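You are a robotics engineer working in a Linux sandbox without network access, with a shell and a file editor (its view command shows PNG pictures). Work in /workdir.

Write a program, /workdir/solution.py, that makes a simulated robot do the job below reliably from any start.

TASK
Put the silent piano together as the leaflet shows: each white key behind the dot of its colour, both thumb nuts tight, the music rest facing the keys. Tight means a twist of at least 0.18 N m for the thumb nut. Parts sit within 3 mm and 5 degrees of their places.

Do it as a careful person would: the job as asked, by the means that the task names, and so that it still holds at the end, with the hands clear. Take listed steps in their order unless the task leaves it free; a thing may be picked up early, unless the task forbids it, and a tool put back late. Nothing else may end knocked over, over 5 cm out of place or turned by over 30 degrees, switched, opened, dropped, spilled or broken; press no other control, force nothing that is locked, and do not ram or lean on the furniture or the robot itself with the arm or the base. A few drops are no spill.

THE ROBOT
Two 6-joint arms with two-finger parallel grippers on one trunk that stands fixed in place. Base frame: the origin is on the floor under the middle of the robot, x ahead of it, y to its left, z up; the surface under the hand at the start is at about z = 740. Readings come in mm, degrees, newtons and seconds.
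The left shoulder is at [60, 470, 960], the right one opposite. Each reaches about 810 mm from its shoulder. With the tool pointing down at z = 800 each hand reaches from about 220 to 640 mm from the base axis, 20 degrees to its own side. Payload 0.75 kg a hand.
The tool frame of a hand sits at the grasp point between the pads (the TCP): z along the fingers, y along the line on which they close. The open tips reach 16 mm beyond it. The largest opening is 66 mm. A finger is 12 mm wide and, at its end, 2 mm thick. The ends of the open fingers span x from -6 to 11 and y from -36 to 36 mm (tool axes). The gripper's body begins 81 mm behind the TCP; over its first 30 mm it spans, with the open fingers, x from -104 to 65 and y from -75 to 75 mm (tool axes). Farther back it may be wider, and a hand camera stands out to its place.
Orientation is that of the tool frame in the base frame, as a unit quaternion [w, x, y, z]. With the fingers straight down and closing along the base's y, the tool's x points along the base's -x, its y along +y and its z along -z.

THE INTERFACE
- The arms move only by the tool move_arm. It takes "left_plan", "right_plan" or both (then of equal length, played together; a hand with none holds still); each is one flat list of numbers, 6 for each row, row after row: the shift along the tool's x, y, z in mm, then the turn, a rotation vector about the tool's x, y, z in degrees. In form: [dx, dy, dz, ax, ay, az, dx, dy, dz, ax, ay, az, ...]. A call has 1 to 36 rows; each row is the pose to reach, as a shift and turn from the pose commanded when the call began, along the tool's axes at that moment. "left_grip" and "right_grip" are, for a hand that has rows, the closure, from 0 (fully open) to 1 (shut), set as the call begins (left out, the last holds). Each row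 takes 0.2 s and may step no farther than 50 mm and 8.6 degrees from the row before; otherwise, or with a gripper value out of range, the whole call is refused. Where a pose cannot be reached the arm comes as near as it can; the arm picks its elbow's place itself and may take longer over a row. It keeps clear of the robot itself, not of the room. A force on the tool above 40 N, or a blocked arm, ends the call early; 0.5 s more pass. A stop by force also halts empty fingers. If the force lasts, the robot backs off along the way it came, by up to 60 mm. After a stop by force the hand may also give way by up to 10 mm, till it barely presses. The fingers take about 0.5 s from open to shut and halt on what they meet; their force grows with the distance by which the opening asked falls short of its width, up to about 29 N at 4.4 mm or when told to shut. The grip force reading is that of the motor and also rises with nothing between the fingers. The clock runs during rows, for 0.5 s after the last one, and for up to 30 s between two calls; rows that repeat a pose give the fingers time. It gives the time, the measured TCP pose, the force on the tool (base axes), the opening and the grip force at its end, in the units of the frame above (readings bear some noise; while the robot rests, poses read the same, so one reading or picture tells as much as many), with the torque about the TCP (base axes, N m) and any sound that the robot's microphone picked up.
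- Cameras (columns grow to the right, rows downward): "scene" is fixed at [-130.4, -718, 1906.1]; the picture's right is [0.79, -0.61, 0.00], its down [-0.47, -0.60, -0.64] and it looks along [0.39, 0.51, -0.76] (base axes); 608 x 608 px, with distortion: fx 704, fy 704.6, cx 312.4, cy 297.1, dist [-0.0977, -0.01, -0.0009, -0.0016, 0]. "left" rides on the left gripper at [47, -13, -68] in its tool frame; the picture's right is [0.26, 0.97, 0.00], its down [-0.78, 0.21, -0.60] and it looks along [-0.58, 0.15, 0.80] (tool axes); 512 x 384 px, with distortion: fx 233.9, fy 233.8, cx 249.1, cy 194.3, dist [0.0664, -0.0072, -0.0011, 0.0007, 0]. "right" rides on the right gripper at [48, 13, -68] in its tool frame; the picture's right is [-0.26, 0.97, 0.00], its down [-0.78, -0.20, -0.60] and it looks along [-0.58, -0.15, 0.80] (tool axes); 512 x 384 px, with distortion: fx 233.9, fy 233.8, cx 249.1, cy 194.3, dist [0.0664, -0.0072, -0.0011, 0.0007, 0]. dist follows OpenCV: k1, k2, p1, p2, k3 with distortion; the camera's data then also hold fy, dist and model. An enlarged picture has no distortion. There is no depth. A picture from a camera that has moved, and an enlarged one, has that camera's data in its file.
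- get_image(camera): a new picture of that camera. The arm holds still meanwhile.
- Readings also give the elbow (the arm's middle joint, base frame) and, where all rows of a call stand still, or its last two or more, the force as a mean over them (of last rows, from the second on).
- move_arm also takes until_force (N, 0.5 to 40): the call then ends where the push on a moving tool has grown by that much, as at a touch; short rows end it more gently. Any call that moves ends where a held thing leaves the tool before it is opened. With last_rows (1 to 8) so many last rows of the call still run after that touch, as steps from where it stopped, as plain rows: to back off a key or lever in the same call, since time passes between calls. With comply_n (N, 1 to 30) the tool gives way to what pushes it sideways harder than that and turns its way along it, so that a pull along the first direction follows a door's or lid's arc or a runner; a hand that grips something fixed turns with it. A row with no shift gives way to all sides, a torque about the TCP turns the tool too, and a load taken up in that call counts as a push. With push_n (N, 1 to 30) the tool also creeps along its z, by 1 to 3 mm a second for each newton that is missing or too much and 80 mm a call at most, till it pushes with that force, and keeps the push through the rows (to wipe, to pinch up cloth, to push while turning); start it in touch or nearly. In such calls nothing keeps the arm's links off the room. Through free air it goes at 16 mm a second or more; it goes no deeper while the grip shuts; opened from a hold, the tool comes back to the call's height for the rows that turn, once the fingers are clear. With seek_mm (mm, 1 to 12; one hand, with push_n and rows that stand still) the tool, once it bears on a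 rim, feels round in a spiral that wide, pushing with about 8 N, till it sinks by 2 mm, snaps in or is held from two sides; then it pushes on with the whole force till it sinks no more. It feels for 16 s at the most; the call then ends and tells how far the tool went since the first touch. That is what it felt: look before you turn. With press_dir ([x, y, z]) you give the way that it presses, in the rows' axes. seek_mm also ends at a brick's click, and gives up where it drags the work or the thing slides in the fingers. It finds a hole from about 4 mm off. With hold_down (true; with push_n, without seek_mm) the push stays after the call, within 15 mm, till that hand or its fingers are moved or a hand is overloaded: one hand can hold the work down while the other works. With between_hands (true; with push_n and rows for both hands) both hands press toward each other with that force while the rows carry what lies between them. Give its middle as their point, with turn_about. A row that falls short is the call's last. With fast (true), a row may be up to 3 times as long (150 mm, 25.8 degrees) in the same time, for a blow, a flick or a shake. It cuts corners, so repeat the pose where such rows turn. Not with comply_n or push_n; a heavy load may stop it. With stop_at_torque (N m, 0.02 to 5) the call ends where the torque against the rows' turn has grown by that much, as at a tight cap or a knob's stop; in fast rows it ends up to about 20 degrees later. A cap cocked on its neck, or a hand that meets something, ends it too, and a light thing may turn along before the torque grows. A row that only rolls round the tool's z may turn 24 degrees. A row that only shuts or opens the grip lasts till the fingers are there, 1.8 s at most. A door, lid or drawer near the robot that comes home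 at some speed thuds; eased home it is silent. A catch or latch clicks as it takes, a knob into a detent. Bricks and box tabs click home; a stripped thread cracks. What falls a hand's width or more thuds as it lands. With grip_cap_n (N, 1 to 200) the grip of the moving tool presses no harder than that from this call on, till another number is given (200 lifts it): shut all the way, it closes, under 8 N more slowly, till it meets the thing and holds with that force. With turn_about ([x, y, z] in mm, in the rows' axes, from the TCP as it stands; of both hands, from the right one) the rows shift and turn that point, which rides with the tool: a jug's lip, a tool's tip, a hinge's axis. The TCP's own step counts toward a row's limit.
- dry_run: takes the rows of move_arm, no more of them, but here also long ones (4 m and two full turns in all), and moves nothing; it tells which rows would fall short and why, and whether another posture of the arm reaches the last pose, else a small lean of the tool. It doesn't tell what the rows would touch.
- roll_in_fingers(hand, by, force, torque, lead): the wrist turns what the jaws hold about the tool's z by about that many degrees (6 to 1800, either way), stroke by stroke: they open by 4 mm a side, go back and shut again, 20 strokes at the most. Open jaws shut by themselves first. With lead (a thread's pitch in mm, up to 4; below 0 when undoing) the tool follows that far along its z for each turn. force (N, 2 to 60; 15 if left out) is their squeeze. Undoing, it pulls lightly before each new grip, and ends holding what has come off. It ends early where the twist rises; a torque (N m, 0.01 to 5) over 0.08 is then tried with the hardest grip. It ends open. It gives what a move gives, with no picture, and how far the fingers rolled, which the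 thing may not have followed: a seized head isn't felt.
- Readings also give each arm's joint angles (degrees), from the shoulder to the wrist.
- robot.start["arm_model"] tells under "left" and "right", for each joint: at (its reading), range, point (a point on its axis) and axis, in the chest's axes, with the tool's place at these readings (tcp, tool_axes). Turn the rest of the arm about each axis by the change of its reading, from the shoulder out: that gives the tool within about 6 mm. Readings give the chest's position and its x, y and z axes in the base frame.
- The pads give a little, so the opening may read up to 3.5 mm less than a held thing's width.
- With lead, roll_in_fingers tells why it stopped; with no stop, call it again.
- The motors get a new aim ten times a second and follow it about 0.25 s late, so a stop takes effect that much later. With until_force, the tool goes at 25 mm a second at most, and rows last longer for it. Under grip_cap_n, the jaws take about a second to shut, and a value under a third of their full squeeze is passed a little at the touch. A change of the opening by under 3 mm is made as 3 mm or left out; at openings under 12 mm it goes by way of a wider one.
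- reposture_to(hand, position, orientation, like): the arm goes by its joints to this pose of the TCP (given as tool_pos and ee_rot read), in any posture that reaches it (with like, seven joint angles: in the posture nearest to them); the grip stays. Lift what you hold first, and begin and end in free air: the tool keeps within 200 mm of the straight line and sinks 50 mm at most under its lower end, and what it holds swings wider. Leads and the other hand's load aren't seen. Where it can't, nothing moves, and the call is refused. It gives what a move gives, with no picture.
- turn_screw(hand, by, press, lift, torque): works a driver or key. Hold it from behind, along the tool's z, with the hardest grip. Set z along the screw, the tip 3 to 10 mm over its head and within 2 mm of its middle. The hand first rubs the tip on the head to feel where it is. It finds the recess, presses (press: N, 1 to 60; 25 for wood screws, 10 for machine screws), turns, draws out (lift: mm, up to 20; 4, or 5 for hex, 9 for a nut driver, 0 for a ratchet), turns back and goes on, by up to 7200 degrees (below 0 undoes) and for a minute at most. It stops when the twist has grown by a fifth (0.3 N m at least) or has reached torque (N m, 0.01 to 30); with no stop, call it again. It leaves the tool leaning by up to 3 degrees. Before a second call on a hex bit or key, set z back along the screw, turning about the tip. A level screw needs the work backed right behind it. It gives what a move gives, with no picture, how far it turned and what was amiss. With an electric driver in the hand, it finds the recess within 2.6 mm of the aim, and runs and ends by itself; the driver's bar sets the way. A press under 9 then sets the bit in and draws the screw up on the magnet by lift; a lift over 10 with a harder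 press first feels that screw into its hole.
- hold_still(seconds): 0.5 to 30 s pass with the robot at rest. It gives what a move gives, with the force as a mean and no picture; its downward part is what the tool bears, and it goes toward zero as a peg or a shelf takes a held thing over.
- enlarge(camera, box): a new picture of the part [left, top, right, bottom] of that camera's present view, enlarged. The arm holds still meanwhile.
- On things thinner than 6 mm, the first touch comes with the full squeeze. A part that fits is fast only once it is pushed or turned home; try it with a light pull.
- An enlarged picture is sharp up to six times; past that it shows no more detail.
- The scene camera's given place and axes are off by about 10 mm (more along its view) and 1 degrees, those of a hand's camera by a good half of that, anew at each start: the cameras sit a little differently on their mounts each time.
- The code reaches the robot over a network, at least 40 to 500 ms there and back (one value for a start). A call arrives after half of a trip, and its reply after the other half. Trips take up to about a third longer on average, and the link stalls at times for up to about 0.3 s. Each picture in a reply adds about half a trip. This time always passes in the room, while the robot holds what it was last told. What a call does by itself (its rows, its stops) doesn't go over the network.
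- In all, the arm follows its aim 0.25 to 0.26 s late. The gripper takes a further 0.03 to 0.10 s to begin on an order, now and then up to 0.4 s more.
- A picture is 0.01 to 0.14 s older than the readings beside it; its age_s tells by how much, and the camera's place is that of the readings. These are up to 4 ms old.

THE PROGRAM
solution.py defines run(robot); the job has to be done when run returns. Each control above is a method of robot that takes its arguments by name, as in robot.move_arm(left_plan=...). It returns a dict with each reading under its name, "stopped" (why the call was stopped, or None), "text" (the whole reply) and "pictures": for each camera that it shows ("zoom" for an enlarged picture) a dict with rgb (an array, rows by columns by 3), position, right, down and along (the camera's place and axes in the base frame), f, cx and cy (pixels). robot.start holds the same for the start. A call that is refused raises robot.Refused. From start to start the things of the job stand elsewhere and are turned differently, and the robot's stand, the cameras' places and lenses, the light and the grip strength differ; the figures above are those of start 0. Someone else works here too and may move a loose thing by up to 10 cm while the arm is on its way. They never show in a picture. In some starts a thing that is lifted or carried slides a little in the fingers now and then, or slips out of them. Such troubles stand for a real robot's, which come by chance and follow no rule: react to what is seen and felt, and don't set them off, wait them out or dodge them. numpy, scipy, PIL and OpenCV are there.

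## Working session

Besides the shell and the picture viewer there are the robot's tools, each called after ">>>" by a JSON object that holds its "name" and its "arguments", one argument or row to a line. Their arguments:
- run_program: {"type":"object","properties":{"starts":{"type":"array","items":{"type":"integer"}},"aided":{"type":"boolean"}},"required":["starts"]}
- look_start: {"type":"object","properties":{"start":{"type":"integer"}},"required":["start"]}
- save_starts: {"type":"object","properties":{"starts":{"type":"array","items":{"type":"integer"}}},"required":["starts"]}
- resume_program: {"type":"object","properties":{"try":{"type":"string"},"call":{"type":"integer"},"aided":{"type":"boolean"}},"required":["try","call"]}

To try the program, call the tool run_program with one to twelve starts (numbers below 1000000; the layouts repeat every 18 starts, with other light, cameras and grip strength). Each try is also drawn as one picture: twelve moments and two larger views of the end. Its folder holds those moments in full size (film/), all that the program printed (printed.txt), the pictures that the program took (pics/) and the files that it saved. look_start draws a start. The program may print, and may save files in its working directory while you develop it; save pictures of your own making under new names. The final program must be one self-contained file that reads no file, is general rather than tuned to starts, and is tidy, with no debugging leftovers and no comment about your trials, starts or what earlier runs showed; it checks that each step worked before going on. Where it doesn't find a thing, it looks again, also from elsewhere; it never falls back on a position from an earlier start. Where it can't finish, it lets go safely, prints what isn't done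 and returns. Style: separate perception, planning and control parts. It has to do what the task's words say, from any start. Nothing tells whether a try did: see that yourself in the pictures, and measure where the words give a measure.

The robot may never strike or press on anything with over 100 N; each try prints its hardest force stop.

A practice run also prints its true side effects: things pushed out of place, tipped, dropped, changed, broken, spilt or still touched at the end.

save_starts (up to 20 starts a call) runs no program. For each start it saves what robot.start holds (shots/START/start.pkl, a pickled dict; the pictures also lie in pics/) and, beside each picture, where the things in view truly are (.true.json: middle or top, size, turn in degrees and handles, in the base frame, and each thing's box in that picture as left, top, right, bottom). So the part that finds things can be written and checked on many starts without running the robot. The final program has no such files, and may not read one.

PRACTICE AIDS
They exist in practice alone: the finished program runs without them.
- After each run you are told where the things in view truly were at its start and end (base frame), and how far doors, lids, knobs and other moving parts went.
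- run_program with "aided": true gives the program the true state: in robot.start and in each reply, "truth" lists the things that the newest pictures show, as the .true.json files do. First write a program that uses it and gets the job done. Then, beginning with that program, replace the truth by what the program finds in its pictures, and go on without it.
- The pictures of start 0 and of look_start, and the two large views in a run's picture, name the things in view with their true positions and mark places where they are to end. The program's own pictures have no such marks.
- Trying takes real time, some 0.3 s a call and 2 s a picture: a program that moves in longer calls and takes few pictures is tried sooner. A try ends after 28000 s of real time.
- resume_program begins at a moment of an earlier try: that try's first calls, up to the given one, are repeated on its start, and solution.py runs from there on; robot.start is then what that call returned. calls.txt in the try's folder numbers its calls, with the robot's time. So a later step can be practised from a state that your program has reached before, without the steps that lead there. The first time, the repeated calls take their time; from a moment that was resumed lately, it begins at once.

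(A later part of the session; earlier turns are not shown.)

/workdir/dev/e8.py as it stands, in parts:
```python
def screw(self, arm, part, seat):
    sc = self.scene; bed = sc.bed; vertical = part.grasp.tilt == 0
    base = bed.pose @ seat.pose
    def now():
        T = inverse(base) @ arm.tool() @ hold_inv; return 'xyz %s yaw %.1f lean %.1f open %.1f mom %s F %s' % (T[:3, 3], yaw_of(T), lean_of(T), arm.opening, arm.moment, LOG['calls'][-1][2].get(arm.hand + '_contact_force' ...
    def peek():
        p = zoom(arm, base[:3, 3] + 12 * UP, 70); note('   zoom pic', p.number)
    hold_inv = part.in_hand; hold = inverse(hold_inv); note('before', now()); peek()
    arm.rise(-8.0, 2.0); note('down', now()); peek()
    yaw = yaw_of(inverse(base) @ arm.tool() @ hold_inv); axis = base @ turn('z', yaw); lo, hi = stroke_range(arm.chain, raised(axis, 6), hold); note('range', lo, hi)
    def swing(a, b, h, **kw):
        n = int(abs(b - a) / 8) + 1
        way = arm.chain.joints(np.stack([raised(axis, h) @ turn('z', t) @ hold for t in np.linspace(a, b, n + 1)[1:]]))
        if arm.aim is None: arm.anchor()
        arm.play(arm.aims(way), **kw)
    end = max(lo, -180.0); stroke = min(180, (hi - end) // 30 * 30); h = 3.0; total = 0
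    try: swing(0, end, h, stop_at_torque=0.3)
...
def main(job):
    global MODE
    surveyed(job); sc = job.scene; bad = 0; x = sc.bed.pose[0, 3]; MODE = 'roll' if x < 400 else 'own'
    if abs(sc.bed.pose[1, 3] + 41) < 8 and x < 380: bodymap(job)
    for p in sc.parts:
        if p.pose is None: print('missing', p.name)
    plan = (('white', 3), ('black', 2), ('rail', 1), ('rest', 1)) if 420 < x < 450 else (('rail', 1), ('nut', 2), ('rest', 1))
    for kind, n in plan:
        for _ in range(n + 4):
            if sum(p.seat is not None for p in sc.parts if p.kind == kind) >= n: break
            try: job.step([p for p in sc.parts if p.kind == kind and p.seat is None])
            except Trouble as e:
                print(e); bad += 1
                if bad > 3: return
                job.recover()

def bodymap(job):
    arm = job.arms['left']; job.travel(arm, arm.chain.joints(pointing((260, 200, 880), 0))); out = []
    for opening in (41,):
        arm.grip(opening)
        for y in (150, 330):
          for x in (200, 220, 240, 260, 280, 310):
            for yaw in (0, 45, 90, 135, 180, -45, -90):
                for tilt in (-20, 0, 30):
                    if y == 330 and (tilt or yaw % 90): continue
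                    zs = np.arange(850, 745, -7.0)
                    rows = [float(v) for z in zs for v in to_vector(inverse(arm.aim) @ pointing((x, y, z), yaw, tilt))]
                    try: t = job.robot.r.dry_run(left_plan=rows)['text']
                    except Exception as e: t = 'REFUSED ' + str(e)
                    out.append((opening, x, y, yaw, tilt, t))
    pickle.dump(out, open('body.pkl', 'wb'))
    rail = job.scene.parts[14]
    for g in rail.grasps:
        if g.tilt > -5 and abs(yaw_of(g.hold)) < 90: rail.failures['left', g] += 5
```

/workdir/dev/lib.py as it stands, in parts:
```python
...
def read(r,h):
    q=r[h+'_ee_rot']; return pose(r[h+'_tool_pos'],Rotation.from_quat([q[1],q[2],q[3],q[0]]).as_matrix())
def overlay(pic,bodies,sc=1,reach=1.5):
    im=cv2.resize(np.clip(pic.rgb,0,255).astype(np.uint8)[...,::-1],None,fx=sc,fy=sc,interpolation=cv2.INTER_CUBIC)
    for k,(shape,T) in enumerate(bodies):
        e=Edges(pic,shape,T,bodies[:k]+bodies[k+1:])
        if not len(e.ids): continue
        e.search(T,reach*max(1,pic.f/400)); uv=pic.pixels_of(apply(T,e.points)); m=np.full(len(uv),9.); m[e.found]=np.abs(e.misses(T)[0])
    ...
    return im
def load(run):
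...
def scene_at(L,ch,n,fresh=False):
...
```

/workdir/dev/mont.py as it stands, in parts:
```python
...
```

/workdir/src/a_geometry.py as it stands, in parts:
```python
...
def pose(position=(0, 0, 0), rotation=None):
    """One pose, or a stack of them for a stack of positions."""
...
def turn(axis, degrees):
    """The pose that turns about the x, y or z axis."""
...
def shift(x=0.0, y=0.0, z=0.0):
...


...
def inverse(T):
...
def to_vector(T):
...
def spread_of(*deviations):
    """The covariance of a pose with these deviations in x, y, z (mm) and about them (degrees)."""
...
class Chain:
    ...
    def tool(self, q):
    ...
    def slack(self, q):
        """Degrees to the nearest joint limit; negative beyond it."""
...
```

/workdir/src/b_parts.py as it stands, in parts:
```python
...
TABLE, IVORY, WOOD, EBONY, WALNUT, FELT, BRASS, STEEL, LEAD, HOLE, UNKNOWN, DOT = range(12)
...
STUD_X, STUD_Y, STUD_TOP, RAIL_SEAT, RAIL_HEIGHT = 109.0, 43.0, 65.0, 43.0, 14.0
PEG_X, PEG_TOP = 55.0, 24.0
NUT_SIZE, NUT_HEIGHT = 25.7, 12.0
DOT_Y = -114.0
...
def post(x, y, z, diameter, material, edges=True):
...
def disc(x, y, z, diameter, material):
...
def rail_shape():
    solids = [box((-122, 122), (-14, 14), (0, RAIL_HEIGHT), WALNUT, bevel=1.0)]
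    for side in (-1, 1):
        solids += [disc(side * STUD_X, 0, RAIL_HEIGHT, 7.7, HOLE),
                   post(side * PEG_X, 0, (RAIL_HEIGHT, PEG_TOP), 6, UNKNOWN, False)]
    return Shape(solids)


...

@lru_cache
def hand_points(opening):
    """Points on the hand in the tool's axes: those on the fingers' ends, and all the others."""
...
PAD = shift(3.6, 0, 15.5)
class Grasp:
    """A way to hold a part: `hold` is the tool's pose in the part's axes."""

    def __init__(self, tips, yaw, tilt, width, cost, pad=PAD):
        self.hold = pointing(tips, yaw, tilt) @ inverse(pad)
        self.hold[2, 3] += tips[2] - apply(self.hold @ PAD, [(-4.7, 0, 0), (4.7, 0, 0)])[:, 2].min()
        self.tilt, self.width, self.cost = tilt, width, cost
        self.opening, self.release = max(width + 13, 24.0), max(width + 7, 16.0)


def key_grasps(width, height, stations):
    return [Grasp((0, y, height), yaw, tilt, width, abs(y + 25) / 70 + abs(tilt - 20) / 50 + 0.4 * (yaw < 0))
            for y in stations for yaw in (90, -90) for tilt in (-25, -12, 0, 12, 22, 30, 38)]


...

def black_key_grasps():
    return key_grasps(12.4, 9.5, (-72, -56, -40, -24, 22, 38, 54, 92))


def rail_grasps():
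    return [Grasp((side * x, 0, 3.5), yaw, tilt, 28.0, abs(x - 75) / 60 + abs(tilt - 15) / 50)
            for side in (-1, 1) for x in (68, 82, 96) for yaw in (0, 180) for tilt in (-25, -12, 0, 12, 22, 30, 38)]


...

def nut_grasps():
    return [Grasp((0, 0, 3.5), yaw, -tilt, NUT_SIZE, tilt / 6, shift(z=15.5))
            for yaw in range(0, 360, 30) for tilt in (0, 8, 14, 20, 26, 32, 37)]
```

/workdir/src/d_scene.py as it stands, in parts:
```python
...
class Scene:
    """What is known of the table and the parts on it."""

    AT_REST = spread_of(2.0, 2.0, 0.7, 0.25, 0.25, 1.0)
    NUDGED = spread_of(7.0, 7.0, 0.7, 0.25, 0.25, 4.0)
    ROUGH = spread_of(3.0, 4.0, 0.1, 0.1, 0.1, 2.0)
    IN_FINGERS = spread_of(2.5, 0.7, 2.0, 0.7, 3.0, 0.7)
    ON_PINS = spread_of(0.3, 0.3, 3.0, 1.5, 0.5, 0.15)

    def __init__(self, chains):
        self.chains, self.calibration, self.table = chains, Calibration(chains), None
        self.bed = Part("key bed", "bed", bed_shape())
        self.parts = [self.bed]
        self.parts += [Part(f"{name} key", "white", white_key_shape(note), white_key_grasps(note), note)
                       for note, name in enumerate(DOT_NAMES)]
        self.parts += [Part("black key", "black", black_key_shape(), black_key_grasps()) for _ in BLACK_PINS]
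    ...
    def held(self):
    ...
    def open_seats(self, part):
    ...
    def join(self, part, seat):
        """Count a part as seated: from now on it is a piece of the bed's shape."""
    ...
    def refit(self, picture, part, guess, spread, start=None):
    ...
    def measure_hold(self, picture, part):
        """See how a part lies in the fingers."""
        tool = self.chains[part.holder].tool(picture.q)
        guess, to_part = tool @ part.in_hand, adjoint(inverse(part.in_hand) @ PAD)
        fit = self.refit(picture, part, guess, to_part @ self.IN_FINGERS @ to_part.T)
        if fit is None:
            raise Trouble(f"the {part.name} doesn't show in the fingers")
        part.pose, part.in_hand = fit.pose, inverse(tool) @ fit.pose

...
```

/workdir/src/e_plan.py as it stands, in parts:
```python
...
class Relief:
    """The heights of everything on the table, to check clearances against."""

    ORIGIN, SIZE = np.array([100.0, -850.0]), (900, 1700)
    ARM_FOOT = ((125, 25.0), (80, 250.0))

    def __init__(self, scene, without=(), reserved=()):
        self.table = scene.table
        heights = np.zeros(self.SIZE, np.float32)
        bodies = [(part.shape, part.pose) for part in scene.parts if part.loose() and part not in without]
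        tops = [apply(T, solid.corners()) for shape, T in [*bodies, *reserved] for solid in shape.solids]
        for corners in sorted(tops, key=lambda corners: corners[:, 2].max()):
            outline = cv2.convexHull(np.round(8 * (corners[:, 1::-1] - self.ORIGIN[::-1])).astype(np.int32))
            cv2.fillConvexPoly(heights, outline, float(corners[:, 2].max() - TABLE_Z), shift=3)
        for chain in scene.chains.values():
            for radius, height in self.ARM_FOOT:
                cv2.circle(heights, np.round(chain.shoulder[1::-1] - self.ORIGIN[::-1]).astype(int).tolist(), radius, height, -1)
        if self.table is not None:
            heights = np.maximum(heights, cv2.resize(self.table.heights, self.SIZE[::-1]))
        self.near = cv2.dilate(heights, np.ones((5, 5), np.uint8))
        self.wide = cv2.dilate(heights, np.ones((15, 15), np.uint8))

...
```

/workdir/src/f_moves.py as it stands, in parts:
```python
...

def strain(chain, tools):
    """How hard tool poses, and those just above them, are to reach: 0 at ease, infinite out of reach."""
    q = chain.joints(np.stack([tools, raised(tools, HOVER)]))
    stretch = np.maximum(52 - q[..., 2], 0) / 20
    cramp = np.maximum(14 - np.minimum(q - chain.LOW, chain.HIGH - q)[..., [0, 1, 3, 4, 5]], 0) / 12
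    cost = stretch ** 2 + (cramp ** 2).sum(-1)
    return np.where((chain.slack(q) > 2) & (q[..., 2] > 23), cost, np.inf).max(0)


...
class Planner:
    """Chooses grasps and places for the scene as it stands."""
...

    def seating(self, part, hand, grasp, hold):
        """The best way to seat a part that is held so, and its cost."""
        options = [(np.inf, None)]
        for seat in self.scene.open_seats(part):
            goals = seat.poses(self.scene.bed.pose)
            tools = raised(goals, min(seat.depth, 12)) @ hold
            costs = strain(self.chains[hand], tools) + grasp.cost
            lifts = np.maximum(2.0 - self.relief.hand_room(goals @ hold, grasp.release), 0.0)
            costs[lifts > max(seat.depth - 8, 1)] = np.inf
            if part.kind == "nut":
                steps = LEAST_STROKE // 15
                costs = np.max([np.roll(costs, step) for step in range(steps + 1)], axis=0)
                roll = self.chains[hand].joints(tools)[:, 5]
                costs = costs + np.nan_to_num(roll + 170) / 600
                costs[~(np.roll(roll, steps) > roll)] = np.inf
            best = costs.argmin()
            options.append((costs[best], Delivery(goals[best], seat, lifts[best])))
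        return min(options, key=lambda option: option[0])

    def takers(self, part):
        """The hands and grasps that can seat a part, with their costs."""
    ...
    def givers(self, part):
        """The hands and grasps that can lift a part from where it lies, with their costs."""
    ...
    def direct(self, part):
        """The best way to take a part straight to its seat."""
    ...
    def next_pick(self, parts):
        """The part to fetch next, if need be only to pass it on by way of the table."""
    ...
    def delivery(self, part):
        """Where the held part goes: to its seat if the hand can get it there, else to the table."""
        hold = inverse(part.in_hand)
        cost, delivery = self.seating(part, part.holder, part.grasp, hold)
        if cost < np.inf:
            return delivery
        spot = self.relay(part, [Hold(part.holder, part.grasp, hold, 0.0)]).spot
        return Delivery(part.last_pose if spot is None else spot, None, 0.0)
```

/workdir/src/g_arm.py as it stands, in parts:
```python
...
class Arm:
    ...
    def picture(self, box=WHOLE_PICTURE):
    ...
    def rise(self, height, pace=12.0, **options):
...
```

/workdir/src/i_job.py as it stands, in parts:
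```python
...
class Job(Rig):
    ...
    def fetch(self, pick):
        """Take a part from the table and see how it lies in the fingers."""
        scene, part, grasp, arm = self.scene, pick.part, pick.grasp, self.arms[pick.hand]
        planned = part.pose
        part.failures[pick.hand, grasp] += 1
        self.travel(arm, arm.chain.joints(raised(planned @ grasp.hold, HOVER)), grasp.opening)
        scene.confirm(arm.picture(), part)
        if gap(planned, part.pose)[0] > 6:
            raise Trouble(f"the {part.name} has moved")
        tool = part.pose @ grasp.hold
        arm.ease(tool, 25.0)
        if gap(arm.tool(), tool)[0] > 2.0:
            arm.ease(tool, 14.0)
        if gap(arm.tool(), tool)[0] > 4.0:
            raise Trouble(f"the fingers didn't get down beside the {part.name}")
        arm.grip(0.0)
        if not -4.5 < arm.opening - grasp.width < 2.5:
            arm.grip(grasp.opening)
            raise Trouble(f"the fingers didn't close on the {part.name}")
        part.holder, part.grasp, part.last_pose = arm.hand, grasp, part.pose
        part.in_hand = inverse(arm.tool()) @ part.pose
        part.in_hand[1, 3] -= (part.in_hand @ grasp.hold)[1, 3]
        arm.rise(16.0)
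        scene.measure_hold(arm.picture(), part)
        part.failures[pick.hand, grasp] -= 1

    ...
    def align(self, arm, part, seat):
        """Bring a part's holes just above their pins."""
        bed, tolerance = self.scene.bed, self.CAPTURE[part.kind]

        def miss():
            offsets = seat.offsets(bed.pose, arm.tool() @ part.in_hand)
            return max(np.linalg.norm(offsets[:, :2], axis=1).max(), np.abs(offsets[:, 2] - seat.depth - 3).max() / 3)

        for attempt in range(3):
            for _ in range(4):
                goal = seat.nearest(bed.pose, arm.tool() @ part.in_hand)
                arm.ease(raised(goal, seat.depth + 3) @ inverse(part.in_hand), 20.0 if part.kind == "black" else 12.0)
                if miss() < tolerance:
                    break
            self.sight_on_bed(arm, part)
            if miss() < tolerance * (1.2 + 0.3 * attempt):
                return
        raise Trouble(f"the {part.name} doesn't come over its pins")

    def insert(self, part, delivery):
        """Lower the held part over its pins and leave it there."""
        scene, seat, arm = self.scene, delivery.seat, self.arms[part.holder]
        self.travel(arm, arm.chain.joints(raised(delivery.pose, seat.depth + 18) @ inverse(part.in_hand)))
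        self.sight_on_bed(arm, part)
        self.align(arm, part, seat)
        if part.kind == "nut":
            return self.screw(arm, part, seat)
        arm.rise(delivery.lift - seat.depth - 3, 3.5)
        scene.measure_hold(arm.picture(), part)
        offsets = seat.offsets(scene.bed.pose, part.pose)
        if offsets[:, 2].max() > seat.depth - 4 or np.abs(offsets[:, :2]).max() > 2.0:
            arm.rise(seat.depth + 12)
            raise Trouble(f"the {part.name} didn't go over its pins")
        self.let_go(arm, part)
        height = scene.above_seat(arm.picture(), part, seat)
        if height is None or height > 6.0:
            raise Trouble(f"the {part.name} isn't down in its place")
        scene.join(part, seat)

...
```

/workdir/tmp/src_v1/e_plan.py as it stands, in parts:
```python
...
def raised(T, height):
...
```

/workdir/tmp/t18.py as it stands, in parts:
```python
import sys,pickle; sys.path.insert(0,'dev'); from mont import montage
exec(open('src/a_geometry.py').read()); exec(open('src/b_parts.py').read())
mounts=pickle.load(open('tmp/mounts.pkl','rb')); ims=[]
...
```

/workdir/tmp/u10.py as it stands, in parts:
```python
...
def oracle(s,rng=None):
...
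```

```bash
cd /workdir; python3 - <<'E'
s=open('src/b_parts.py').read()
s=s.replace("NUT_SIZE, NUT_HEIGHT = 25.7, 12.0","NUT_SIZE, NUT_HEIGHT = 25.5, 14.0")
s=s.replace("PEG_X, PEG_TOP = 55.0, 24.0","PEG_X, PEG_TOP = 55.0, 23.6")
s=s.replace("post(side * PEG_X, 0, (RAIL_HEIGHT, PEG_TOP), 6, UNKNOWN, False)]","post(side * PEG_X, 0, (RAIL_HEIGHT, PEG_TOP), 6, HOLE, False), disc(side * PEG_X, 0, PEG_TOP, 3.5, BRASS)]")
s=s.replace('''    """A way to hold a part: `hold` is the tool's pose in the part's axes."""

    def __init__(self, tips, yaw, tilt, width, cost, pad=PAD):''','''    """A way to hold a part: `hold` is the tool's pose in the part's axes. Only an `exact` one serves to seat it."""

    def __init__(self, tips, yaw, tilt, width, cost, pad=PAD, exact=True):''')
s=s.replace("self.tilt, self.width, self.cost = tilt, width, cost","self.tilt, self.width, self.cost, self.exact = tilt, width, cost, exact")
s=s.replace("abs(y + 25) / 70 +","abs(y - 38) / 80 +")
s=s.replace('''    return [Grasp((side * x, 0, 3.5), yaw, tilt, 28.0, abs(x - 75) / 60 + abs(tilt - 15) / 50)
            for side in (-1, 1) for x in (68, 82, 96) for yaw in (0, 180) for tilt in (-25, -12, 0, 12, 22, 30, 38)]''',
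'''    by_peg = [Grasp((x, 0, RAIL_HEIGHT + 1.5), yaw, tilt, 6.0, 4.0, exact=False)
              for x in (-PEG_X, PEG_X) for yaw in (90, -90) for tilt in (-12, 0, 12)]
    return by_peg + [Grasp((x, 0, 3.0), yaw, tilt, 28.0, (x / 50) ** 2 + abs(tilt - 15) / 50)
                     for x in range(-80, 81, 20) for yaw in (0, 180) for tilt in (-25, -12, 0, 12, 22, 30, 38)]''')
open('src/b_parts.py','w').write(s)
s=open('src/e_plan.py').read()
s=s.replace("    ARM_FOOT = ((125, 25.0), (80, 250.0))\n","    ARM_FOOT = ((125, 25.0), (80, 250.0))\n    TRUNK_FRONT, TRUNK_HEIGHT = 178, 92.0\n")
s=s.replace("""        if self.table is not None:
            heights = np.maximum""","""        trunk = heights[:self.TRUNK_FRONT - int(self.ORIGIN[0])]
        trunk[:] = np.maximum(trunk, self.TRUNK_HEIGHT)
        if self.table is not None:
            heights = np.maximum""")
open('src/e_plan.py','w').write(s)
s=open('src/f_moves.py').read()
s=s.replace("        for seat in self.scene.open_seats(part):\n            goals","        for seat in self.scene.open_seats(part) if grasp.exact else ():\n            goals")
open('src/f_moves.py','w').write(s)
s=open('src/i_job.py').read()
s=s.replace("        scene.measure_hold(arm.picture(), part)\n        part.failures","        if pick.spot is None:\n            scene.measure_hold(arm.picture(), part)\n        part.failures")
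s=s.replace("seat.depth - 3).max() / 3)","seat.depth - 4).max() / 3)").replace("raised(goal, seat.depth + 3)","raised(goal, seat.depth + 4)").replace("delivery.lift - seat.depth - 3, 3.5","delivery.lift - seat.depth - 4, 3.5")
open('src/i_job.py','w').write(s)
s=open('dev/e8.py').read()
s=s[:s.index('def bodymap')].replace("    if abs(sc.bed.pose[1, 3] + 41) < 8 and x < 380: bodymap(job)\n","").replace("arm.rise(-8.0, 2.0)","arm.rise(-9.0, 2.0)")
open('dev/e8.py','w').write(s)
E
cat tmp/u10.py | head -60; python3 tmp/reg.py 012
```

```text
exec(open('/workdir/dev/lib.py').read())
def oracle(s,rng=None):
    ch={'left':Chain((60,470,960)),'right':Chain((60,-470,960))}; sc=Scene(ch); tr=json.load(open(f'shots/{s}/pics/000_scene.true.json'))['things']
    TP=lambda t,P:shift(*t['centre'][:2],740)@turn('z',t['yaw'])@shift(*-P.shape.middle[:2],0); bl=[t for t in tr if t['name']=='black key']; k=0
    for P in sc.parts:
        if P.kind=='nut': continue
        ts=[bl.pop()] if P.kind=='black' and bl else [t for t in tr if t['name'][:3]==P.name[:3] and t['name'][-3:]==P.name[-3:] and P.kind!='black']
        if ts: P.pose=TP(ts[0],P)
        else: print('no truth',P.name); P.seat=sc.open_seats(P)[-1]; P.pose=np.eye(4)
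    b=sc.bed.pose; edge=190 if min(t['centre'][0] for t in tr)<270 else 240 if min(t['centre'][0] for t in tr)<320 else 290
    for P,dy in zip([P for P in sc.parts if P.kind=='nut'],(-75,-178)):
        P.pose=shift(edge+42,b[1,3]+dy,740)
        while any(o is not P and o.pose is not None and o.covers(P.pose[:3,3],22) for o in sc.parts): P.pose=shift(0,-20,0)@P.pose
    t=sc.table=TableMap.__new__(TableMap); C=t.CELLS; t.inland=np.minimum(C[:,0]-edge,720-np.abs(C[:,1])).reshape(len(t.XS),-1)
    t.heights=(np.clip((C[:,0]-b[0,3]-165)*4,0,300)*(np.abs(C[:,1]-b[1,3])<215)).reshape(len(t.XS),-1).astype(np.float32)
    return sc
if __name__=='__main__':
  for s in map(int,sys.argv[1:]):
    sc=oracle(s); out=[]; t0=time.process_time(); n=0
    try:
      for kind in STEPS:
        while (parts:=[p for p in sc.parts if p.kind==kind and p.seat is None]):
            n+=1
            if n>45: raise Trouble('loop')
            pk=Planner(sc).next_pick(parts); P=pk.part; g=pk.grasp; c=sc.chains[pk.hand]; q0=c.joints(P.pose@g.hold)
            P.holder,P.grasp,P.in_hand,P.last_pose=pk.hand,g,inverse(g.hold),P.pose; pl=Planner(sc); d=pl.delivery(P) if pk.spot is None else Delivery(pk.spot,None,0)
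            q1=c.joints(raised(d.pose,(d.seat.depth if d.seat else 0)+12)@g.hold); r=route(c,pl.relief,q0,q1,g.width,P)
            tip=(g.hold@PAD)[:3,3]; out.append('%s%s:%s%d/%d%s %.1f e%d%s'%(P.name[:3] if P.kind!='nut' else 'nut','' if d.seat else '*',pk.hand[0],tip[1] if P.kind in('white','black') else tip[0],g.tilt,'f' if g.hold[1,0]<0 and P.kind in('white','black') else '',pk.cost,min(q0[2],q1[2]),' NOROUTE' if r is None else ''))
            P.holder=None; P.pose=d.pose; P.relays+=d.seat is None
            if d.seat: sc.join(P,d.seat)
    except Trouble as e: out.append('TROUBLE %s'%e)
    print(s,np.round(sc.bed.pose[:2,3]),'%.0fs'%(time.process_time()-t0),n,' | '.join(out),flush=True)
('bed', '') 43 mean [252.02   0.82   0.26] worst [('012_start0', 15, 185, 0.6), ('012_start0', 12, 254, 0.64), ('012_start7', 6, 102, 0.65)]
('black', 'held') 3 mean [64.33  0.7   0.45] worst [('012_start0', 29, 48, 0.54), ('012_start0', 28, 60, 0.67), ('012_start0', 27, 85, 0.89)]
('black', 'lying') 1 mean [101.     0.99   0.22] worst [('012_start0', 26, 101, 0.99)]
('nut', 'held') 5 mean [45.4   0.94  1.14] worst [('012_start7', 14, 44, 0.92), ('012_start7', 12, 45, 0.94), ('012_start7', 13, 45, 0.94)]
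('nut', 'lying') 3 mean [52.    0.77  0.38] worst [('012_start7', 10, 52, 0.76), ('012_start7', 8, 52, 0.78), ('012_start7', 11, 52, 0.78)]
('rail', 'held') 21 mean [44.19  0.6   0.96] worst [('012_start9', 19, 27, 0.43), ('012_start9', 10, 28, 0.44), ('012_start9', 15, 28, 0.44)]
('rail', 'lying') 5 mean [209.4    0.97   0.27] worst [('012_start3', 3, 270, 0.91), ('012_start3', 2, 204, 0.96), ('012_start9', 2, 208, 0.96)]
('white', 'held') 18 mean [171.39   0.97   0.22] worst [('012_start0', 16, 167, 0.92), ('012_start0', 15, 159, 0.93), ('012_start0', 13, 171, 0.93)]
('white', 'lying') 3 mean [224.33   0.99   0.15] worst [('012_start0', 8, 190, 0.98), ('012_start0', 20, 281, 0.99), ('012_start0', 2, 202, 1.0)]
```

```bash
cd /workdir; python3 - <<'E'
s=open('src/d_scene.py').read()
s=s.replace("""        fit = self.refit(picture, part, guess, to_part @ self.IN_FINGERS @ to_part.T)
        if fit is None:
""","""        spread = to_part @ self.IN_FINGERS @ to_part.T
        fit = self.refit(picture, part, guess, spread)
        for slip in self.SLIPS if fit is None or fit.share < 0.8 else ():
            other = self.refit(picture, part, guess, 4 * spread, tool @ PAD @ slip @ inverse(PAD) @ part.in_hand)
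            if other and (fit is None or other.count > 1.1 * fit.count):
                fit = other
        if fit is None:
""")
s=s.replace("    ON_PINS =","    SLIPS = (turn(\"y\", 6), turn(\"y\", -6), shift(x=5), shift(x=-5), shift(z=4))\n    ON_PINS =")
open('src/d_scene.py','w').write(s)
E
cat > tmp/a2.py <<'E'
exec(open('/workdir/dev/lib.py').read())
for run,ns in (('012_start9',(3,4,5)),('011_start9',(3,4,5)),('012_start7',(3,4,5)),('012_start0',(27,28,29))):
    L,ch,pic=load('runs/'+run); h=None
    for n in ns:
        sc=scene_at(L,ch,n); p=pic(n); P=sc.held(); h=P.in_hand if h is None else h; P.in_hand=h; t=time.time()
        try: sc.measure_hold(p,P); print(run,n,to_vector(inverse(h)@P.in_hand),'%.1f'%(time.time()-t))
        except Trouble as e: print(e)
E
python3 tmp/a2.py; (python3 tmp/u10.py 0 3 | cut -c1-700 &  python3 tmp/u10.py 9 12 | cut -c1-700; wait)
```

```text
012_start9 3 [ 0.27  0.39 -0.64  0.14  0.14  0.19] 0.0
012_start9 4 [ 0.01  0.09 -4.55  0.13  2.8   0.13] 0.0
012_start9 5 [-0.39  2.68 -7.24 -0.1   4.44  1.95] 0.3
011_start9 3 [ 1.88  0.84  0.55  0.2  -0.21  0.48] 0.0
011_start9 4 [ 1.47  0.22 -3.87  0.01  2.61  0.21] 0.1
011_start9 5 [ 1.51  0.23 -3.8   0.07  2.53  0.19] 0.1
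012_start7 3 [-0.05  0.3   0.24  0.01  0.04  0.2 ] 0.0
012_start7 4 [ 0.06  0.07 -0.75 -0.06 -0.45  0.3 ] 0.1
012_start7 5 [ 0.03  0.15 -0.35 -0.   -0.12  0.26] 0.1
012_start0 27 [ 0.26  0.98  0.44  0.48  0.19 -0.07] 0.1
012_start0 28 [ 1.47  1.21  3.25  3.2  -0.31 -0.97] 0.4
012_start0 29 [ 1.46  1.22  3.29  3.21 -0.32 -0.92] 0.4
9 [ 532. -149.] 17s 23 blu:r38/22 0.1 e68 | gre:r38/22 0.3 e56 | ora:r22/38 1.3 e51 | pin*:l-20/22 1.9 e51 | pin:r-20/22 1.0 e69 | yel*:l38/38 1.0 e68 | yel:r38/22 0.1 e52 | pur*:l38/38 1.0 e68 | pur:r38/22 0.1 e73 | red*:l38/22 1.3 e61 | red:r-20/22 1.0 e57 | tea*:l-52/22 1.3 e75 | tea:r38/22 0.1 e63 | bla:r38/22 0.6 e59 | bla:r38/-12f 1.4 e53 | bla:r38/22 0.6 e65 | bla:r38/22 0.7 e47 | bla:r-24/12 1.6 e48 | key*:l0/12 0.7 e89 | key:r0/22 0.2 e47 | nut:r3/0 0.1 e51 | nut:r0/-32 7.6 e52 | mus:r0/42 0.7 e50
12 [502. -49.] 14s 25 blu:r38/22 0.1 e51 | red:l-20/22 1.3 e53 | ora:l-20/30 1.4 e48 | gre:r-36/12 1.5 e48 | yel:l-52/38 2.5 e48 | pin*:l38/0 2.4 e56 | pin:r-20/30 1.3 e60 | pur*:l38/22 1.7 e76 | pur:r38/30 0.3 e59 | tea*:l38/12f 2.0 e85 | tea:r38/30 0.4 e54 | bla:r38/22 0.1 e55 | bla:r38/22 0.2 e46 | bla*:r38/0f 0.7 e61 | bla:r38/30 0.4 e49 | bla*:r38/12f 1.1 e61 | bla:r22/38 1.0 e50 | bla*:r38/22f 1.6 e59 | bla:r-24/38 1.6 e54 | key*:l20/-12 1.9 e58 | key:l40/38 1.8 e46 | nut:r3/0 1.4 e34 | nut*:r3/0 3.6 e82 | nut:l-1/-14 3.7 e41 | mus:r0/52 1.1 e45
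0 [433.  51.] 18s 21 tea:l38/22 0.1 e57 | ora:l38/22 0.1 e79 | yel:l38/12 0.2 e63 | blu:r22/30 0.6 e51 | red:l-20/22f 1.5 e58 | pin:l-20/38 1.8 e50 | gre:r-20/38 1.8 e48 | pur:l-36/12 2.1 e41 | bla:r-24/12 1.2 e50 | bla:r-23/22 1.2 e51 | bla*:r38/12 1.2 e94 | bla:l38/22 0.1 e59 | bla*:r38/12 1.3 e94 | bla:l38/22 0.1 e59 | bla:r22/38 2.2 e40 | key*:l-55/12 1.5 e129 | key:l0/12 0.1 e58 | nut:l3/0 0.0 e71 | nut:r3/-8 2.1 e46 | mus*:r0/15 0.5 e98 | mus:l0/15 0.1 e50
3 [365. -41.] 19s 46 ora:l38/22 0.1 e68 | blu:r38/22 0.1 e85 | yel:l38/22 0.1 e57 | gre:r38/12 0.2 e61 | red:l-20/12 1.3 e80 | tea*:l38/0f 1.0 e64 | tea:l38/38 0.8 e48 | pur*:l38/12 4.0 e106 | pur:r38/-25 3.3 e36 | pin*:l38/22 3.0 e97 | pin:r-100/-25f 3.5 e51 | bla:r38/12 0.5 e66 | bla:r38/12 0.3 e73 | bla:r38/12 1.0 e80 | bla:r38/-12f 1.4 e48 | bla*:r38/0f 0.5 e66 | bla:r38/22 0.1 e49 | key*:l-55/-12 1.6 e117 | key:l0/22 0.2 e61 | nut*:r3/0 0.3 e125 | nut*:r3/0 0.2 e125 | nut*:r3/0 0.2 e125 | nut*:r3/0 0.2 e125 | nut*:r3/0 0.2 e125 | nut*:r3/0 0.2 e125 | nut*:r3/0 0.2 e125 | nut*:r3/0 0.2 e125 | nut*:r3/0 0.2 e125 | nut*:r3/0 0.2 e125 | nut*:r3/0 0.2 e125 | nut*:r3/0 0.2 e125 | nut*:r3/0 0.
```

```bash
cd /workdir; cat > tmp/a2.py <<'E'
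__name__='x'; exec(open('/workdir/tmp/u10.py').read())
sc=oracle(3)
for P in sc.parts[1:15]: sc.join(P,sc.open_seats(P)[0])
nuts=sc.parts[15:17]; pl=Planner(sc)
print([n.pose[:2,3] for n in nuts], Counter((t.hand,t.grasp.tilt,round(t.cost,1)) for t in pl.takers(nuts[0])))
for n in nuts: print(len(pl.givers(n)), pl.direct(n)[1:4])
pk=pl.next_pick(nuts); print(pk.hand,pk.cost,pk.spot)
L,ch,pic=load('runs/012_start0'); sc=scene_at(L,ch,28); p=pic(28); P=sc.held(); P.pose=ch[p.hand].tool(p.q)@P.in_hand
a=overlay(p,[(P.shape,P.pose),(sc.bed.shape,sc.bed.pose)],4,2)[:900,600:1300]; sc.measure_hold(p,P)
cv2.imwrite('tmp/v.png',np.hstack([a,overlay(p,[(P.shape,P.pose),(sc.bed.shape,sc.bed.pose)],4,2)[:900,600:1300]]))
E
python3 tmp/a2.py
```

```text
[array([ 232., -196.]), array([ 232., -239.])] Counter({('left', 0, np.float64(0.0)): 12, ('left', -8, np.float64(1.4)): 12, ('left', -14, np.float64(2.4)): 12, ('left', -20, np.float64(3.4)): 12, ('left', -26, np.float64(4.4)): 12, ('left', -32, np.float64(5.4)): 12, ('left', -37, np.float64(6.3)): 12, ('right', 0, np.float64(0.0)): 12, ('right', -8, np.float64(1.4)): 12, ('right', -14, np.float64(2.4)): 12, ('right', -20, np.float64(3.4)): 12, ('right', -26, np.float64(4.4)): 12, ('right', -32, np.float64(5.4)): 12, ('right', -37, np.float64(6.2)): 12})
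0 (None, None, inf)
12 ('right', <x.Grasp object at 0x7fe8cca5a250>, np.float64(inf))
right 0.2791225194871121 [[   1.    0.    0.  303.]
 [   0.    1.    0. -252.]
 [   0.    0.    1.  740.]
 [   0.    0.    0.    1.]]
```

View /workdir/tmp/v.png

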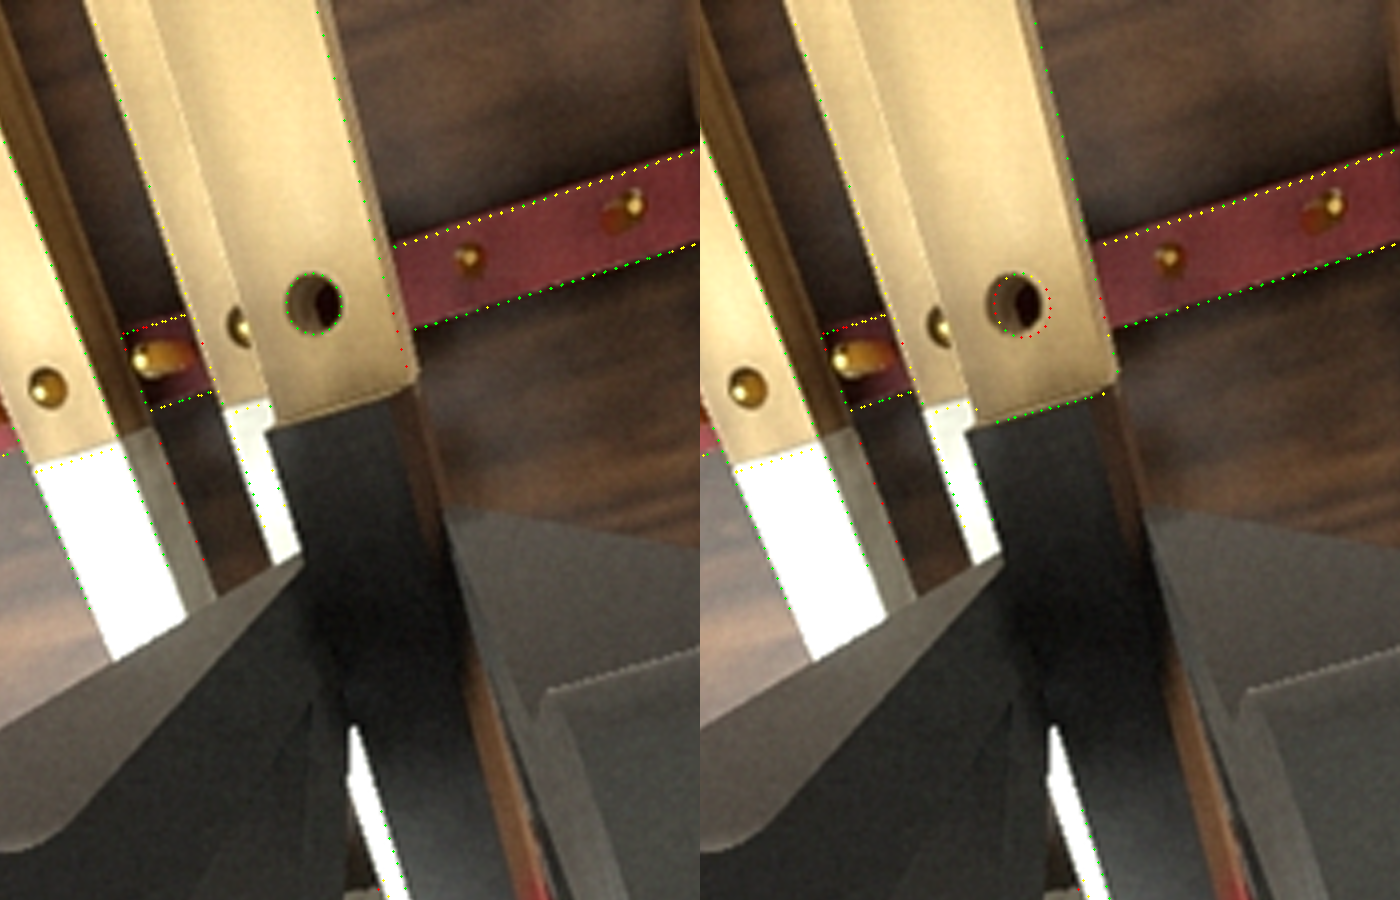

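```bash
cd /workdir; python3 - <<'E'
s=open('src/b_parts.py').read()
s=s.replace("def black_key_grasps","@lru_cache\ndef black_key_grasps").replace("def nut_grasps","@lru_cache\ndef nut_grasps")
open('src/b_parts.py','w').write(s)
s=open('src/d_scene.py').read()
s=s.replace("IN_FINGERS = spread_of(2.5, 0.7, 2.0, 0.7, 3.0, 0.7)","IN_FINGERS = spread_of(3.0, 0.5, 2.5, 0.5, 4.0, 0.5)")
s=s.replace("guess, 4 * spread, tool @ PAD","guess, spread, tool @ PAD").replace("other.count > 1.1 * fit.count","other.count > 1.25 * fit.count")
open('src/d_scene.py','w').write(s)
s=open('src/f_moves.py').read()
s=s.replace('def strain(chain, tools):','def strain(chain, tools, margin=3.0):')
s=s.replace("(chain.slack(q) > 2) & (q[..., 2] > 23)","(chain.slack(q) > margin) & (q[..., 2] > 19 + 2 * margin)")
s=s.replace("def seating(self, part, hand, grasp, hold):","def seating(self, part, hand, grasp, hold, margin=3.0):").replace("costs = strain(self.chains[hand], tools) + grasp.cost","costs = strain(self.chains[hand], tools, margin) + grasp.cost")
s=s.replace("costs[lifts > max(seat.depth - 8, 1)] = np.inf","costs[lifts > max(seat.depth - 5 - margin, 4 - margin)] = np.inf")
s=s.replace("self.seating(part, part.holder, part.grasp, hold)","self.seating(part, part.holder, part.grasp, hold, margin=0.0)")
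open('src/f_moves.py','w').write(s)
E
(python3 tmp/u10.py 0 3 | cut -c1-800 &  python3 tmp/u10.py 9 12 | cut -c1-800; wait); ./build.sh e8
```

```text
0 [433.  51.] 17s 22 tea:l38/22 0.1 e57 | ora:l38/22 0.1 e79 | yel:l38/12 0.2 e63 | blu:r22/30 0.6 e51 | red:l-20/22f 1.5 e58 | pin:l-20/38 1.8 e50 | gre:r-20/38 1.8 e48 | pur:l-36/12 2.1 e41 | bla:r22/22 0.5 e46 | bla:r38/38 1.3 e48 | bla*:r38/12 1.1 e94 | bla:l38/22 0.1 e59 | bla*:r38/12 1.2 e94 | bla:l38/22 0.1 e59 | bla*:r38/12 1.3 e94 | bla:l38/22 0.1 e59 | key*:l-55/12 1.5 e135 | key:l0/12 0.1 e58 | nut:l3/0 0.0 e71 | nut:r3/-8 2.1 e46 | mus*:r0/15 0.5 e98 | mus:l0/15 0.1 e50
3 [365. -41.] 17s 21 ora:l38/22 0.1 e68 | blu:r38/22 0.1 e85 | yel:l38/22 0.1 e57 | gre:r38/12 0.2 e61 | red:l-20/12 1.3 e80 | tea*:l38/0f 1.0 e64 | tea:l38/38 0.8 e48 | pur*:l38/12 4.0 e106 | pur:r38/-25 3.3 e36 | pin*:l38/22 3.0 e97 | pin:r-100/-25f 3.5 e51 | bla:r38/12 0.3 e66 | bla:r38/12 0.5 e73 | bla:r38/12 1.0 e80 | bla:r38/-12f 1.4 e48 | bla*:r38/22f 0.3 e78 | bla:r38/22 0.1 e49 | key*:l-55/-12 1.6 e117 | key:l0/22 0.2 e61 | nut:r3/0 0.0 e84 | TROUBLE no hand can get the thumb nut to its place
9 [ 532. -149.] 19s 24 blu:r38/22 0.1 e68 | gre:r38/22 0.3 e56 | ora:r22/38 1.3 e51 | pin*:l-20/22 1.9 e51 | pin:r-20/22 1.0 e69 | yel*:l38/38 1.0 e68 | yel:r38/22 0.1 e52 | pur*:l38/38 1.0 e68 | pur:r38/22 0.1 e73 | red*:l38/22 1.3 e61 | red:r-20/22 1.0 e57 | tea*:l-52/22 1.3 e75 | tea:r38/22 0.1 e63 | bla:r38/12 0.4 e57 | bla:r38/22 0.5 e59 | bla:r38/22 0.6 e65 | bla:r38/22 0.8 e47 | bla*:r38/12f 0.6 e61 | bla:r38/30 0.4 e50 | key*:l0/12 0.7 e89 | key:r0/22 0.2 e47 | nut:r3/0 0.1 e51 | nut:r0/-32 7.6 e52 | mus:r0/42 0.7 e50
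12 [502. -49.] 18s 25 blu:r38/22 0.1 e51 | red:l-20/22 1.3 e53 | ora:l-20/30 1.4 e48 | gre:r-36/12 1.5 e48 | yel:l-52/38 2.5 e48 | pin*:l38/0 2.4 e56 | pin:r-20/30 1.3 e60 | pur*:l38/22 1.7 e76 | pur:r38/30 0.3 e59 | tea*:l38/12f 2.0 e85 | tea:r38/30 0.4 e54 | bla:r38/22 0.1 e55 | bla:r38/22 0.3 e46 | bla*:r38/0f 0.7 e61 | bla:r38/30 0.4 e49 | bla*:r38/12f 1.1 e61 | bla:r22/38 1.0 e50 | bla*:r38/22f 1.6 e59 | bla:r-24/38 1.6 e54 | key*:l20/-12 1.9 e58 | key:l40/38 1.8 e46 | nut:r3/0 1.4 e34 | nut*:r3/0 3.6 e82 | nut:l-1/-14 3.7 e41 | mus:r0/52 1.1 e45
```

>>> {"name": "run_program", "arguments": {
  "starts": [0,3,7,9]
}}

```text
start 0: the program ran to its end; ended at 162 s after 90 calls; force stops 0; side effects: kb key4 is still touched; picture: runs/013_start0/film.png
truly, at the start (base frame, mm): key bed middle [433.0, 51.0, 772.0], turned -84.0 degrees; red dot key middle [433.0, 425.0, 747.0], turned -89.0 degrees; black key middle [450.0, -223.0, 753.0], turned -89.0 degrees; orange dot key middle [418.0, 217.0, 747.0], turned -90.0 degrees; black key middle [537.0, -269.0, 753.0], turned -90.0 degrees; yellow dot key middle [418.0, 327.0, 747.0], turned -90.0 degrees; green dot key middle [460.0, -166.0, 747.0], turned -90.0 degrees; black key middle [459.0, -314.0, 753.0], turned -93.0 degrees; teal dot key middle [488.0, 553.0, 747.0], turned -123.0 degrees; black key middle [442.0, -347.0, 753.0], turned -90.0 degrees; blue dot key middle [438.0, -119.0, 747.0], turned -93.0 degrees; black key middle [472.0, -431.0, 753.0], turned -108.0 degrees; purple dot key middle [459.0, 374.0, 747.0], turned -89.0 degrees; pink dot key middle [469.0, 272.0, 747.0], turned -86.0 degrees; key rail middle [228.0, 420.0, 752.0], turned 82.0 degrees; music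 rest middle [284.0, -289.0, 782.0], turned -117.0 degrees
truly, at the end (base frame, mm): key bed middle [432.0, 52.0, 772.0], turned -84.0 degrees; red dot key middle [433.0, 425.0, 747.0], turned -89.0 degrees; black key middle [450.0, -223.0, 753.0], turned -89.0 degrees; orange dot key middle [435.0, 111.0, 771.0], turned -84.0 degrees; black key middle [537.0, -269.0, 753.0], turned -90.0 degrees; yellow dot key middle [437.0, 89.0, 797.0], turned -84.0 degrees; green dot key middle [460.0, -166.0, 747.0], turned -90.0 degrees; teal dot key middle [443.0, 41.0, 771.0], turned -84.0 degrees; blue dot key middle [438.0, -119.0, 747.0], turned -93.0 degrees; black key middle [472.0, -431.0, 753.0], turned -108.0 degrees; purple dot key middle [459.0, 374.0, 747.0], turned -89.0 degrees; pink dot key middle [469.0, 272.0, 747.0], turned -86.0 degrees; key rail middle [228.0, 420.0, 752.0], turned 82.0 degrees; music rest middle [284.0, -289.0, 782.0], turned -117.0 degrees; thumb nut middle [225.0, -23.0, 747.0], turned -87.0 degrees; thumb nut middle [230.0, -127.0, 747.0], turned -82.0 degrees
the left arm was stopped in row 3 (left hand): the held thing left the tool; the commanded pose is now the measured one
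the yellow key didn't go over its pins
the yellow key didn't go over its pins
the yellow key didn't go over its pins
real 489 cpu 15 pics 28

start 3: the program ran to its end; ended at 72 s after 47 calls; force stops 0; side effects: kb rail is still touched; kb rail does not stay where it was left; picture: runs/013_start3/film.png
truly, at the start (base frame, mm): key bed middle [365.0, -41.0, 772.0], turned -86.0 degrees; red dot key middle [433.0, 327.0, 747.0], turned -88.0 degrees; black key middle [379.0, -326.0, 753.0], turned -89.0 degrees; orange dot key middle [408.0, 136.0, 747.0], turned -90.0 degrees; black key middle [445.0, -373.0, 753.0], turned -89.0 degrees; yellow dot key middle [430.0, 236.0, 747.0], turned -91.0 degrees; green dot key middle [435.0, -276.0, 747.0], turned -88.0 degrees; black key middle [422.0, -405.0, 753.0], turned -88.0 degrees; teal dot key middle [541.0, 385.0, 747.0], turned -97.0 degrees; black key middle [455.0, -446.0, 753.0], turned -91.0 degrees; blue dot key middle [427.0, -222.0, 747.0], turned -91.0 degrees; black key middle [567.0, -491.0, 753.0], turned -94.0 degrees; purple dot key middle [417.0, 281.0, 747.0], turned -90.0 degrees; pink dot key middle [426.0, 179.0, 747.0], turned -90.0 degrees; key rail middle [241.0, 233.0, 752.0], turned -94.0 degrees; music rest middle [258.0, -447.0, 782.0], turned -75.0 degrees
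truly, at the end (base frame, mm): key bed middle [365.0, -41.0, 772.0], turned -86.0 degrees; red dot key middle [433.0, 327.0, 747.0], turned -88.0 degrees; black key middle [379.0, -326.0, 753.0], turned -89.0 degrees; orange dot key middle [408.0, 136.0, 747.0], turned -90.0 degrees; black key middle [445.0, -373.0, 753.0], turned -89.0 degrees; yellow dot key middle [430.0, 236.0, 747.0], turned -91.0 degrees; green dot key middle [435.0, -276.0, 747.0], turned -88.0 degrees; black key middle [422.0, -405.0, 753.0], turned -88.0 degrees; teal dot key middle [541.0, 385.0, 747.0], turned -97.0 degrees; black key middle [455.0, -446.0, 753.0], turned -91.0 degrees; blue dot key middle [427.0, -222.0, 747.0], turned -91.0 degrees; black key middle [567.0, -491.0, 753.0], turned -94.0 degrees; purple dot key middle [417.0, 281.0, 747.0], turned -90.0 degrees; pink dot key middle [426.0, 179.0, 747.0], turned -90.0 degrees; key rail middle [408.0, -39.0, 821.0], turned -86.0 degrees; music rest middle [258.0, -447.0, 782.0], turned -75.0 degrees
the left arm was stopped in row 6 (left hand): the held thing left the tool; the commanded pose is now the measured one
the left arm was stopped in row 6 (left hand): the held thing left the tool; the commanded pose is now the measured one
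the key rail doesn't show in the fingers
the key rail doesn't show in the fingers
real 194 cpu 9 pics 13

start 7: the program ran to its end; ended at 437 s after 171 calls; force stops 0; side effects: kb nut0 is still touched; picture: runs/013_start7/film.png
truly, at the start (base frame, mm): key bed middle [533.0, 51.0, 772.0], turned -87.0 degrees; red dot key middle [453.0, 428.0, 747.0], turned -92.0 degrees; black key middle [543.0, -227.0, 753.0], turned -93.0 degrees; orange dot key middle [507.0, 213.0, 747.0], turned -90.0 degrees; black key middle [583.0, -268.0, 753.0], turned -91.0 degrees; yellow dot key middle [534.0, 310.0, 747.0], turned -94.0 degrees; green dot key middle [518.0, -175.0, 747.0], turned -90.0 degrees; black key middle [565.0, -306.0, 753.0], turned -86.0 degrees; teal dot key middle [484.0, 579.0, 747.0], turned 145.0 degrees; black key middle [542.0, -347.0, 753.0], turned -90.0 degrees; blue dot key middle [567.0, -119.0, 747.0], turned -89.0 degrees; black key middle [572.0, -415.0, 753.0], turned -101.0 degrees; purple dot key middle [524.0, 372.0, 747.0], turned -85.0 degrees; pink dot key middle [569.0, 259.0, 747.0], turned -89.0 degrees; key rail middle [353.0, 219.0, 752.0], turned -89.0 degrees; music rest middle [395.0, -277.0, 782.0], turned -80.0 degrees
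truly, at the end (base frame, mm): key bed middle [547.0, 48.0, 772.0], turned -91.0 degrees; red dot key middle [453.0, 428.0, 747.0], turned -92.0 degrees; black key middle [543.0, -227.0, 753.0], turned -93.0 degrees; orange dot key middle [507.0, 213.0, 747.0], turned -90.0 degrees; black key middle [583.0, -268.0, 753.0], turned -91.0 degrees; yellow dot key middle [534.0, 310.0, 747.0], turned -94.0 degrees; green dot key middle [518.0, -175.0, 747.0], turned -90.0 degrees; black key middle [565.0, -306.0, 753.0], turned -86.0 degrees; teal dot key middle [484.0, 579.0, 747.0], turned 145.0 degrees; black key middle [542.0, -347.0, 753.0], turned -90.0 degrees; blue dot key middle [567.0, -119.0, 747.0], turned -89.0 degrees; black key middle [572.0, -415.0, 753.0], turned -101.0 degrees; purple dot key middle [524.0, 372.0, 747.0], turned -85.0 degrees; pink dot key middle [569.0, 259.0, 747.0], turned -89.0 degrees; key rail middle [590.0, 48.0, 796.0], turned -91.0 degrees; music rest middle [395.0, -277.0, 782.0], turned -80.0 degrees
the key bed isn't where it was

    try: r = f(self, *a, **k)
             ~^^^^^^^^^^^^^^^
  File "solution.py", line 1770, in step
    delivery = Planner(scene).delivery(scene.held())
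  File "solution.py", line 1411, in delivery
    cost, delivery = self.seating(part, part.holder, part.grasp, hold, margin=0.0)
                     ~~~~~~~~~~~~^^^^^^^^^^^^^^^^^^^^^^^^^^^^^^^^^^^^^^^^^^^^^^^^^
  File "solution.py", line 1303, in seating
    goals = seat.poses(self.scene.bed.pose)
  File "solution.py", line 368, in poses
    return bed @ self.pose @ self.turns
           ~~~~^~~~~~~~~~~
ValueError: matmul: Input operand 0 does not have enough dimensions (has 0, gufunc core with signature (n?,k),(k,m?)->(n?,m?) requires 1)

real 1252 cpu 8 pics 31

start 9: the program ran to its end; ended at 692 s after 315 calls; force stops 0; side effects: kb desk is still touched; picture: runs/013_start9/film.png
truly, at the start (base frame, mm): key bed middle [532.0, -149.0, 772.0], turned -87.0 degrees; red dot key middle [514.0, 240.0, 747.0], turned -90.0 degrees; black key middle [552.0, -424.0, 753.0], turned -92.0 degrees; orange dot key middle [444.0, 32.0, 747.0], turned -84.0 degrees; black key middle [536.0, -464.0, 753.0], turned -90.0 degrees; yellow dot key middle [517.0, 128.0, 747.0], turned -90.0 degrees; green dot key middle [509.0, -380.0, 747.0], turned -93.0 degrees; black key middle [531.0, -513.0, 753.0], turned -87.0 degrees; teal dot key middle [509.0, 325.0, 747.0], turned -67.0 degrees; black key middle [519.0, -561.0, 753.0], turned -90.0 degrees; blue dot key middle [602.0, -324.0, 747.0], turned -95.0 degrees; black key middle [446.0, -613.0, 753.0], turned -98.0 degrees; purple dot key middle [563.0, 169.0, 747.0], turned -90.0 degrees; pink dot key middle [560.0, 86.0, 747.0], turned -89.0 degrees; key rail middle [343.0, 198.0, 752.0], turned -86.0 degrees; music rest middle [355.0, -489.0, 782.0], turned -95.0 degrees
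truly, at the end (base frame, mm): key bed middle [533.0, -141.0, 772.0], turned -88.0 degrees; red dot key middle [514.0, 240.0, 747.0], turned -90.0 degrees; black key middle [552.0, -424.0, 753.0], turned -92.0 degrees; orange dot key middle [444.0, 32.0, 747.0], turned -84.0 degrees; black key middle [536.0, -464.0, 753.0], turned -90.0 degrees; yellow dot key middle [517.0, 128.0, 747.0], turned -90.0 degrees; green dot key middle [509.0, -380.0, 747.0], turned -93.0 degrees; black key middle [531.0, -513.0, 753.0], turned -87.0 degrees; teal dot key middle [509.0, 325.0, 747.0], turned -67.0 degrees; black key middle [519.0, -561.0, 753.0], turned -90.0 degrees; blue dot key middle [602.0, -324.0, 747.0], turned -95.0 degrees; black key middle [446.0, -613.0, 753.0], turned -98.0 degrees; purple dot key middle [563.0, 169.0, 747.0], turned -90.0 degrees; pink dot key middle [560.0, 86.0, 747.0], turned -89.0 degrees; key rail middle [576.0, -141.0, 796.0], turned 92.0 degrees; music rest middle [577.0, -140.0, 850.0], turned -88.0 degrees
the key rail has moved
the music rest doesn't show in the fingers
the music rest doesn't show in the fingers
the music rest doesn't show in the fingers
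real 2175 cpu 13 pics 53
```

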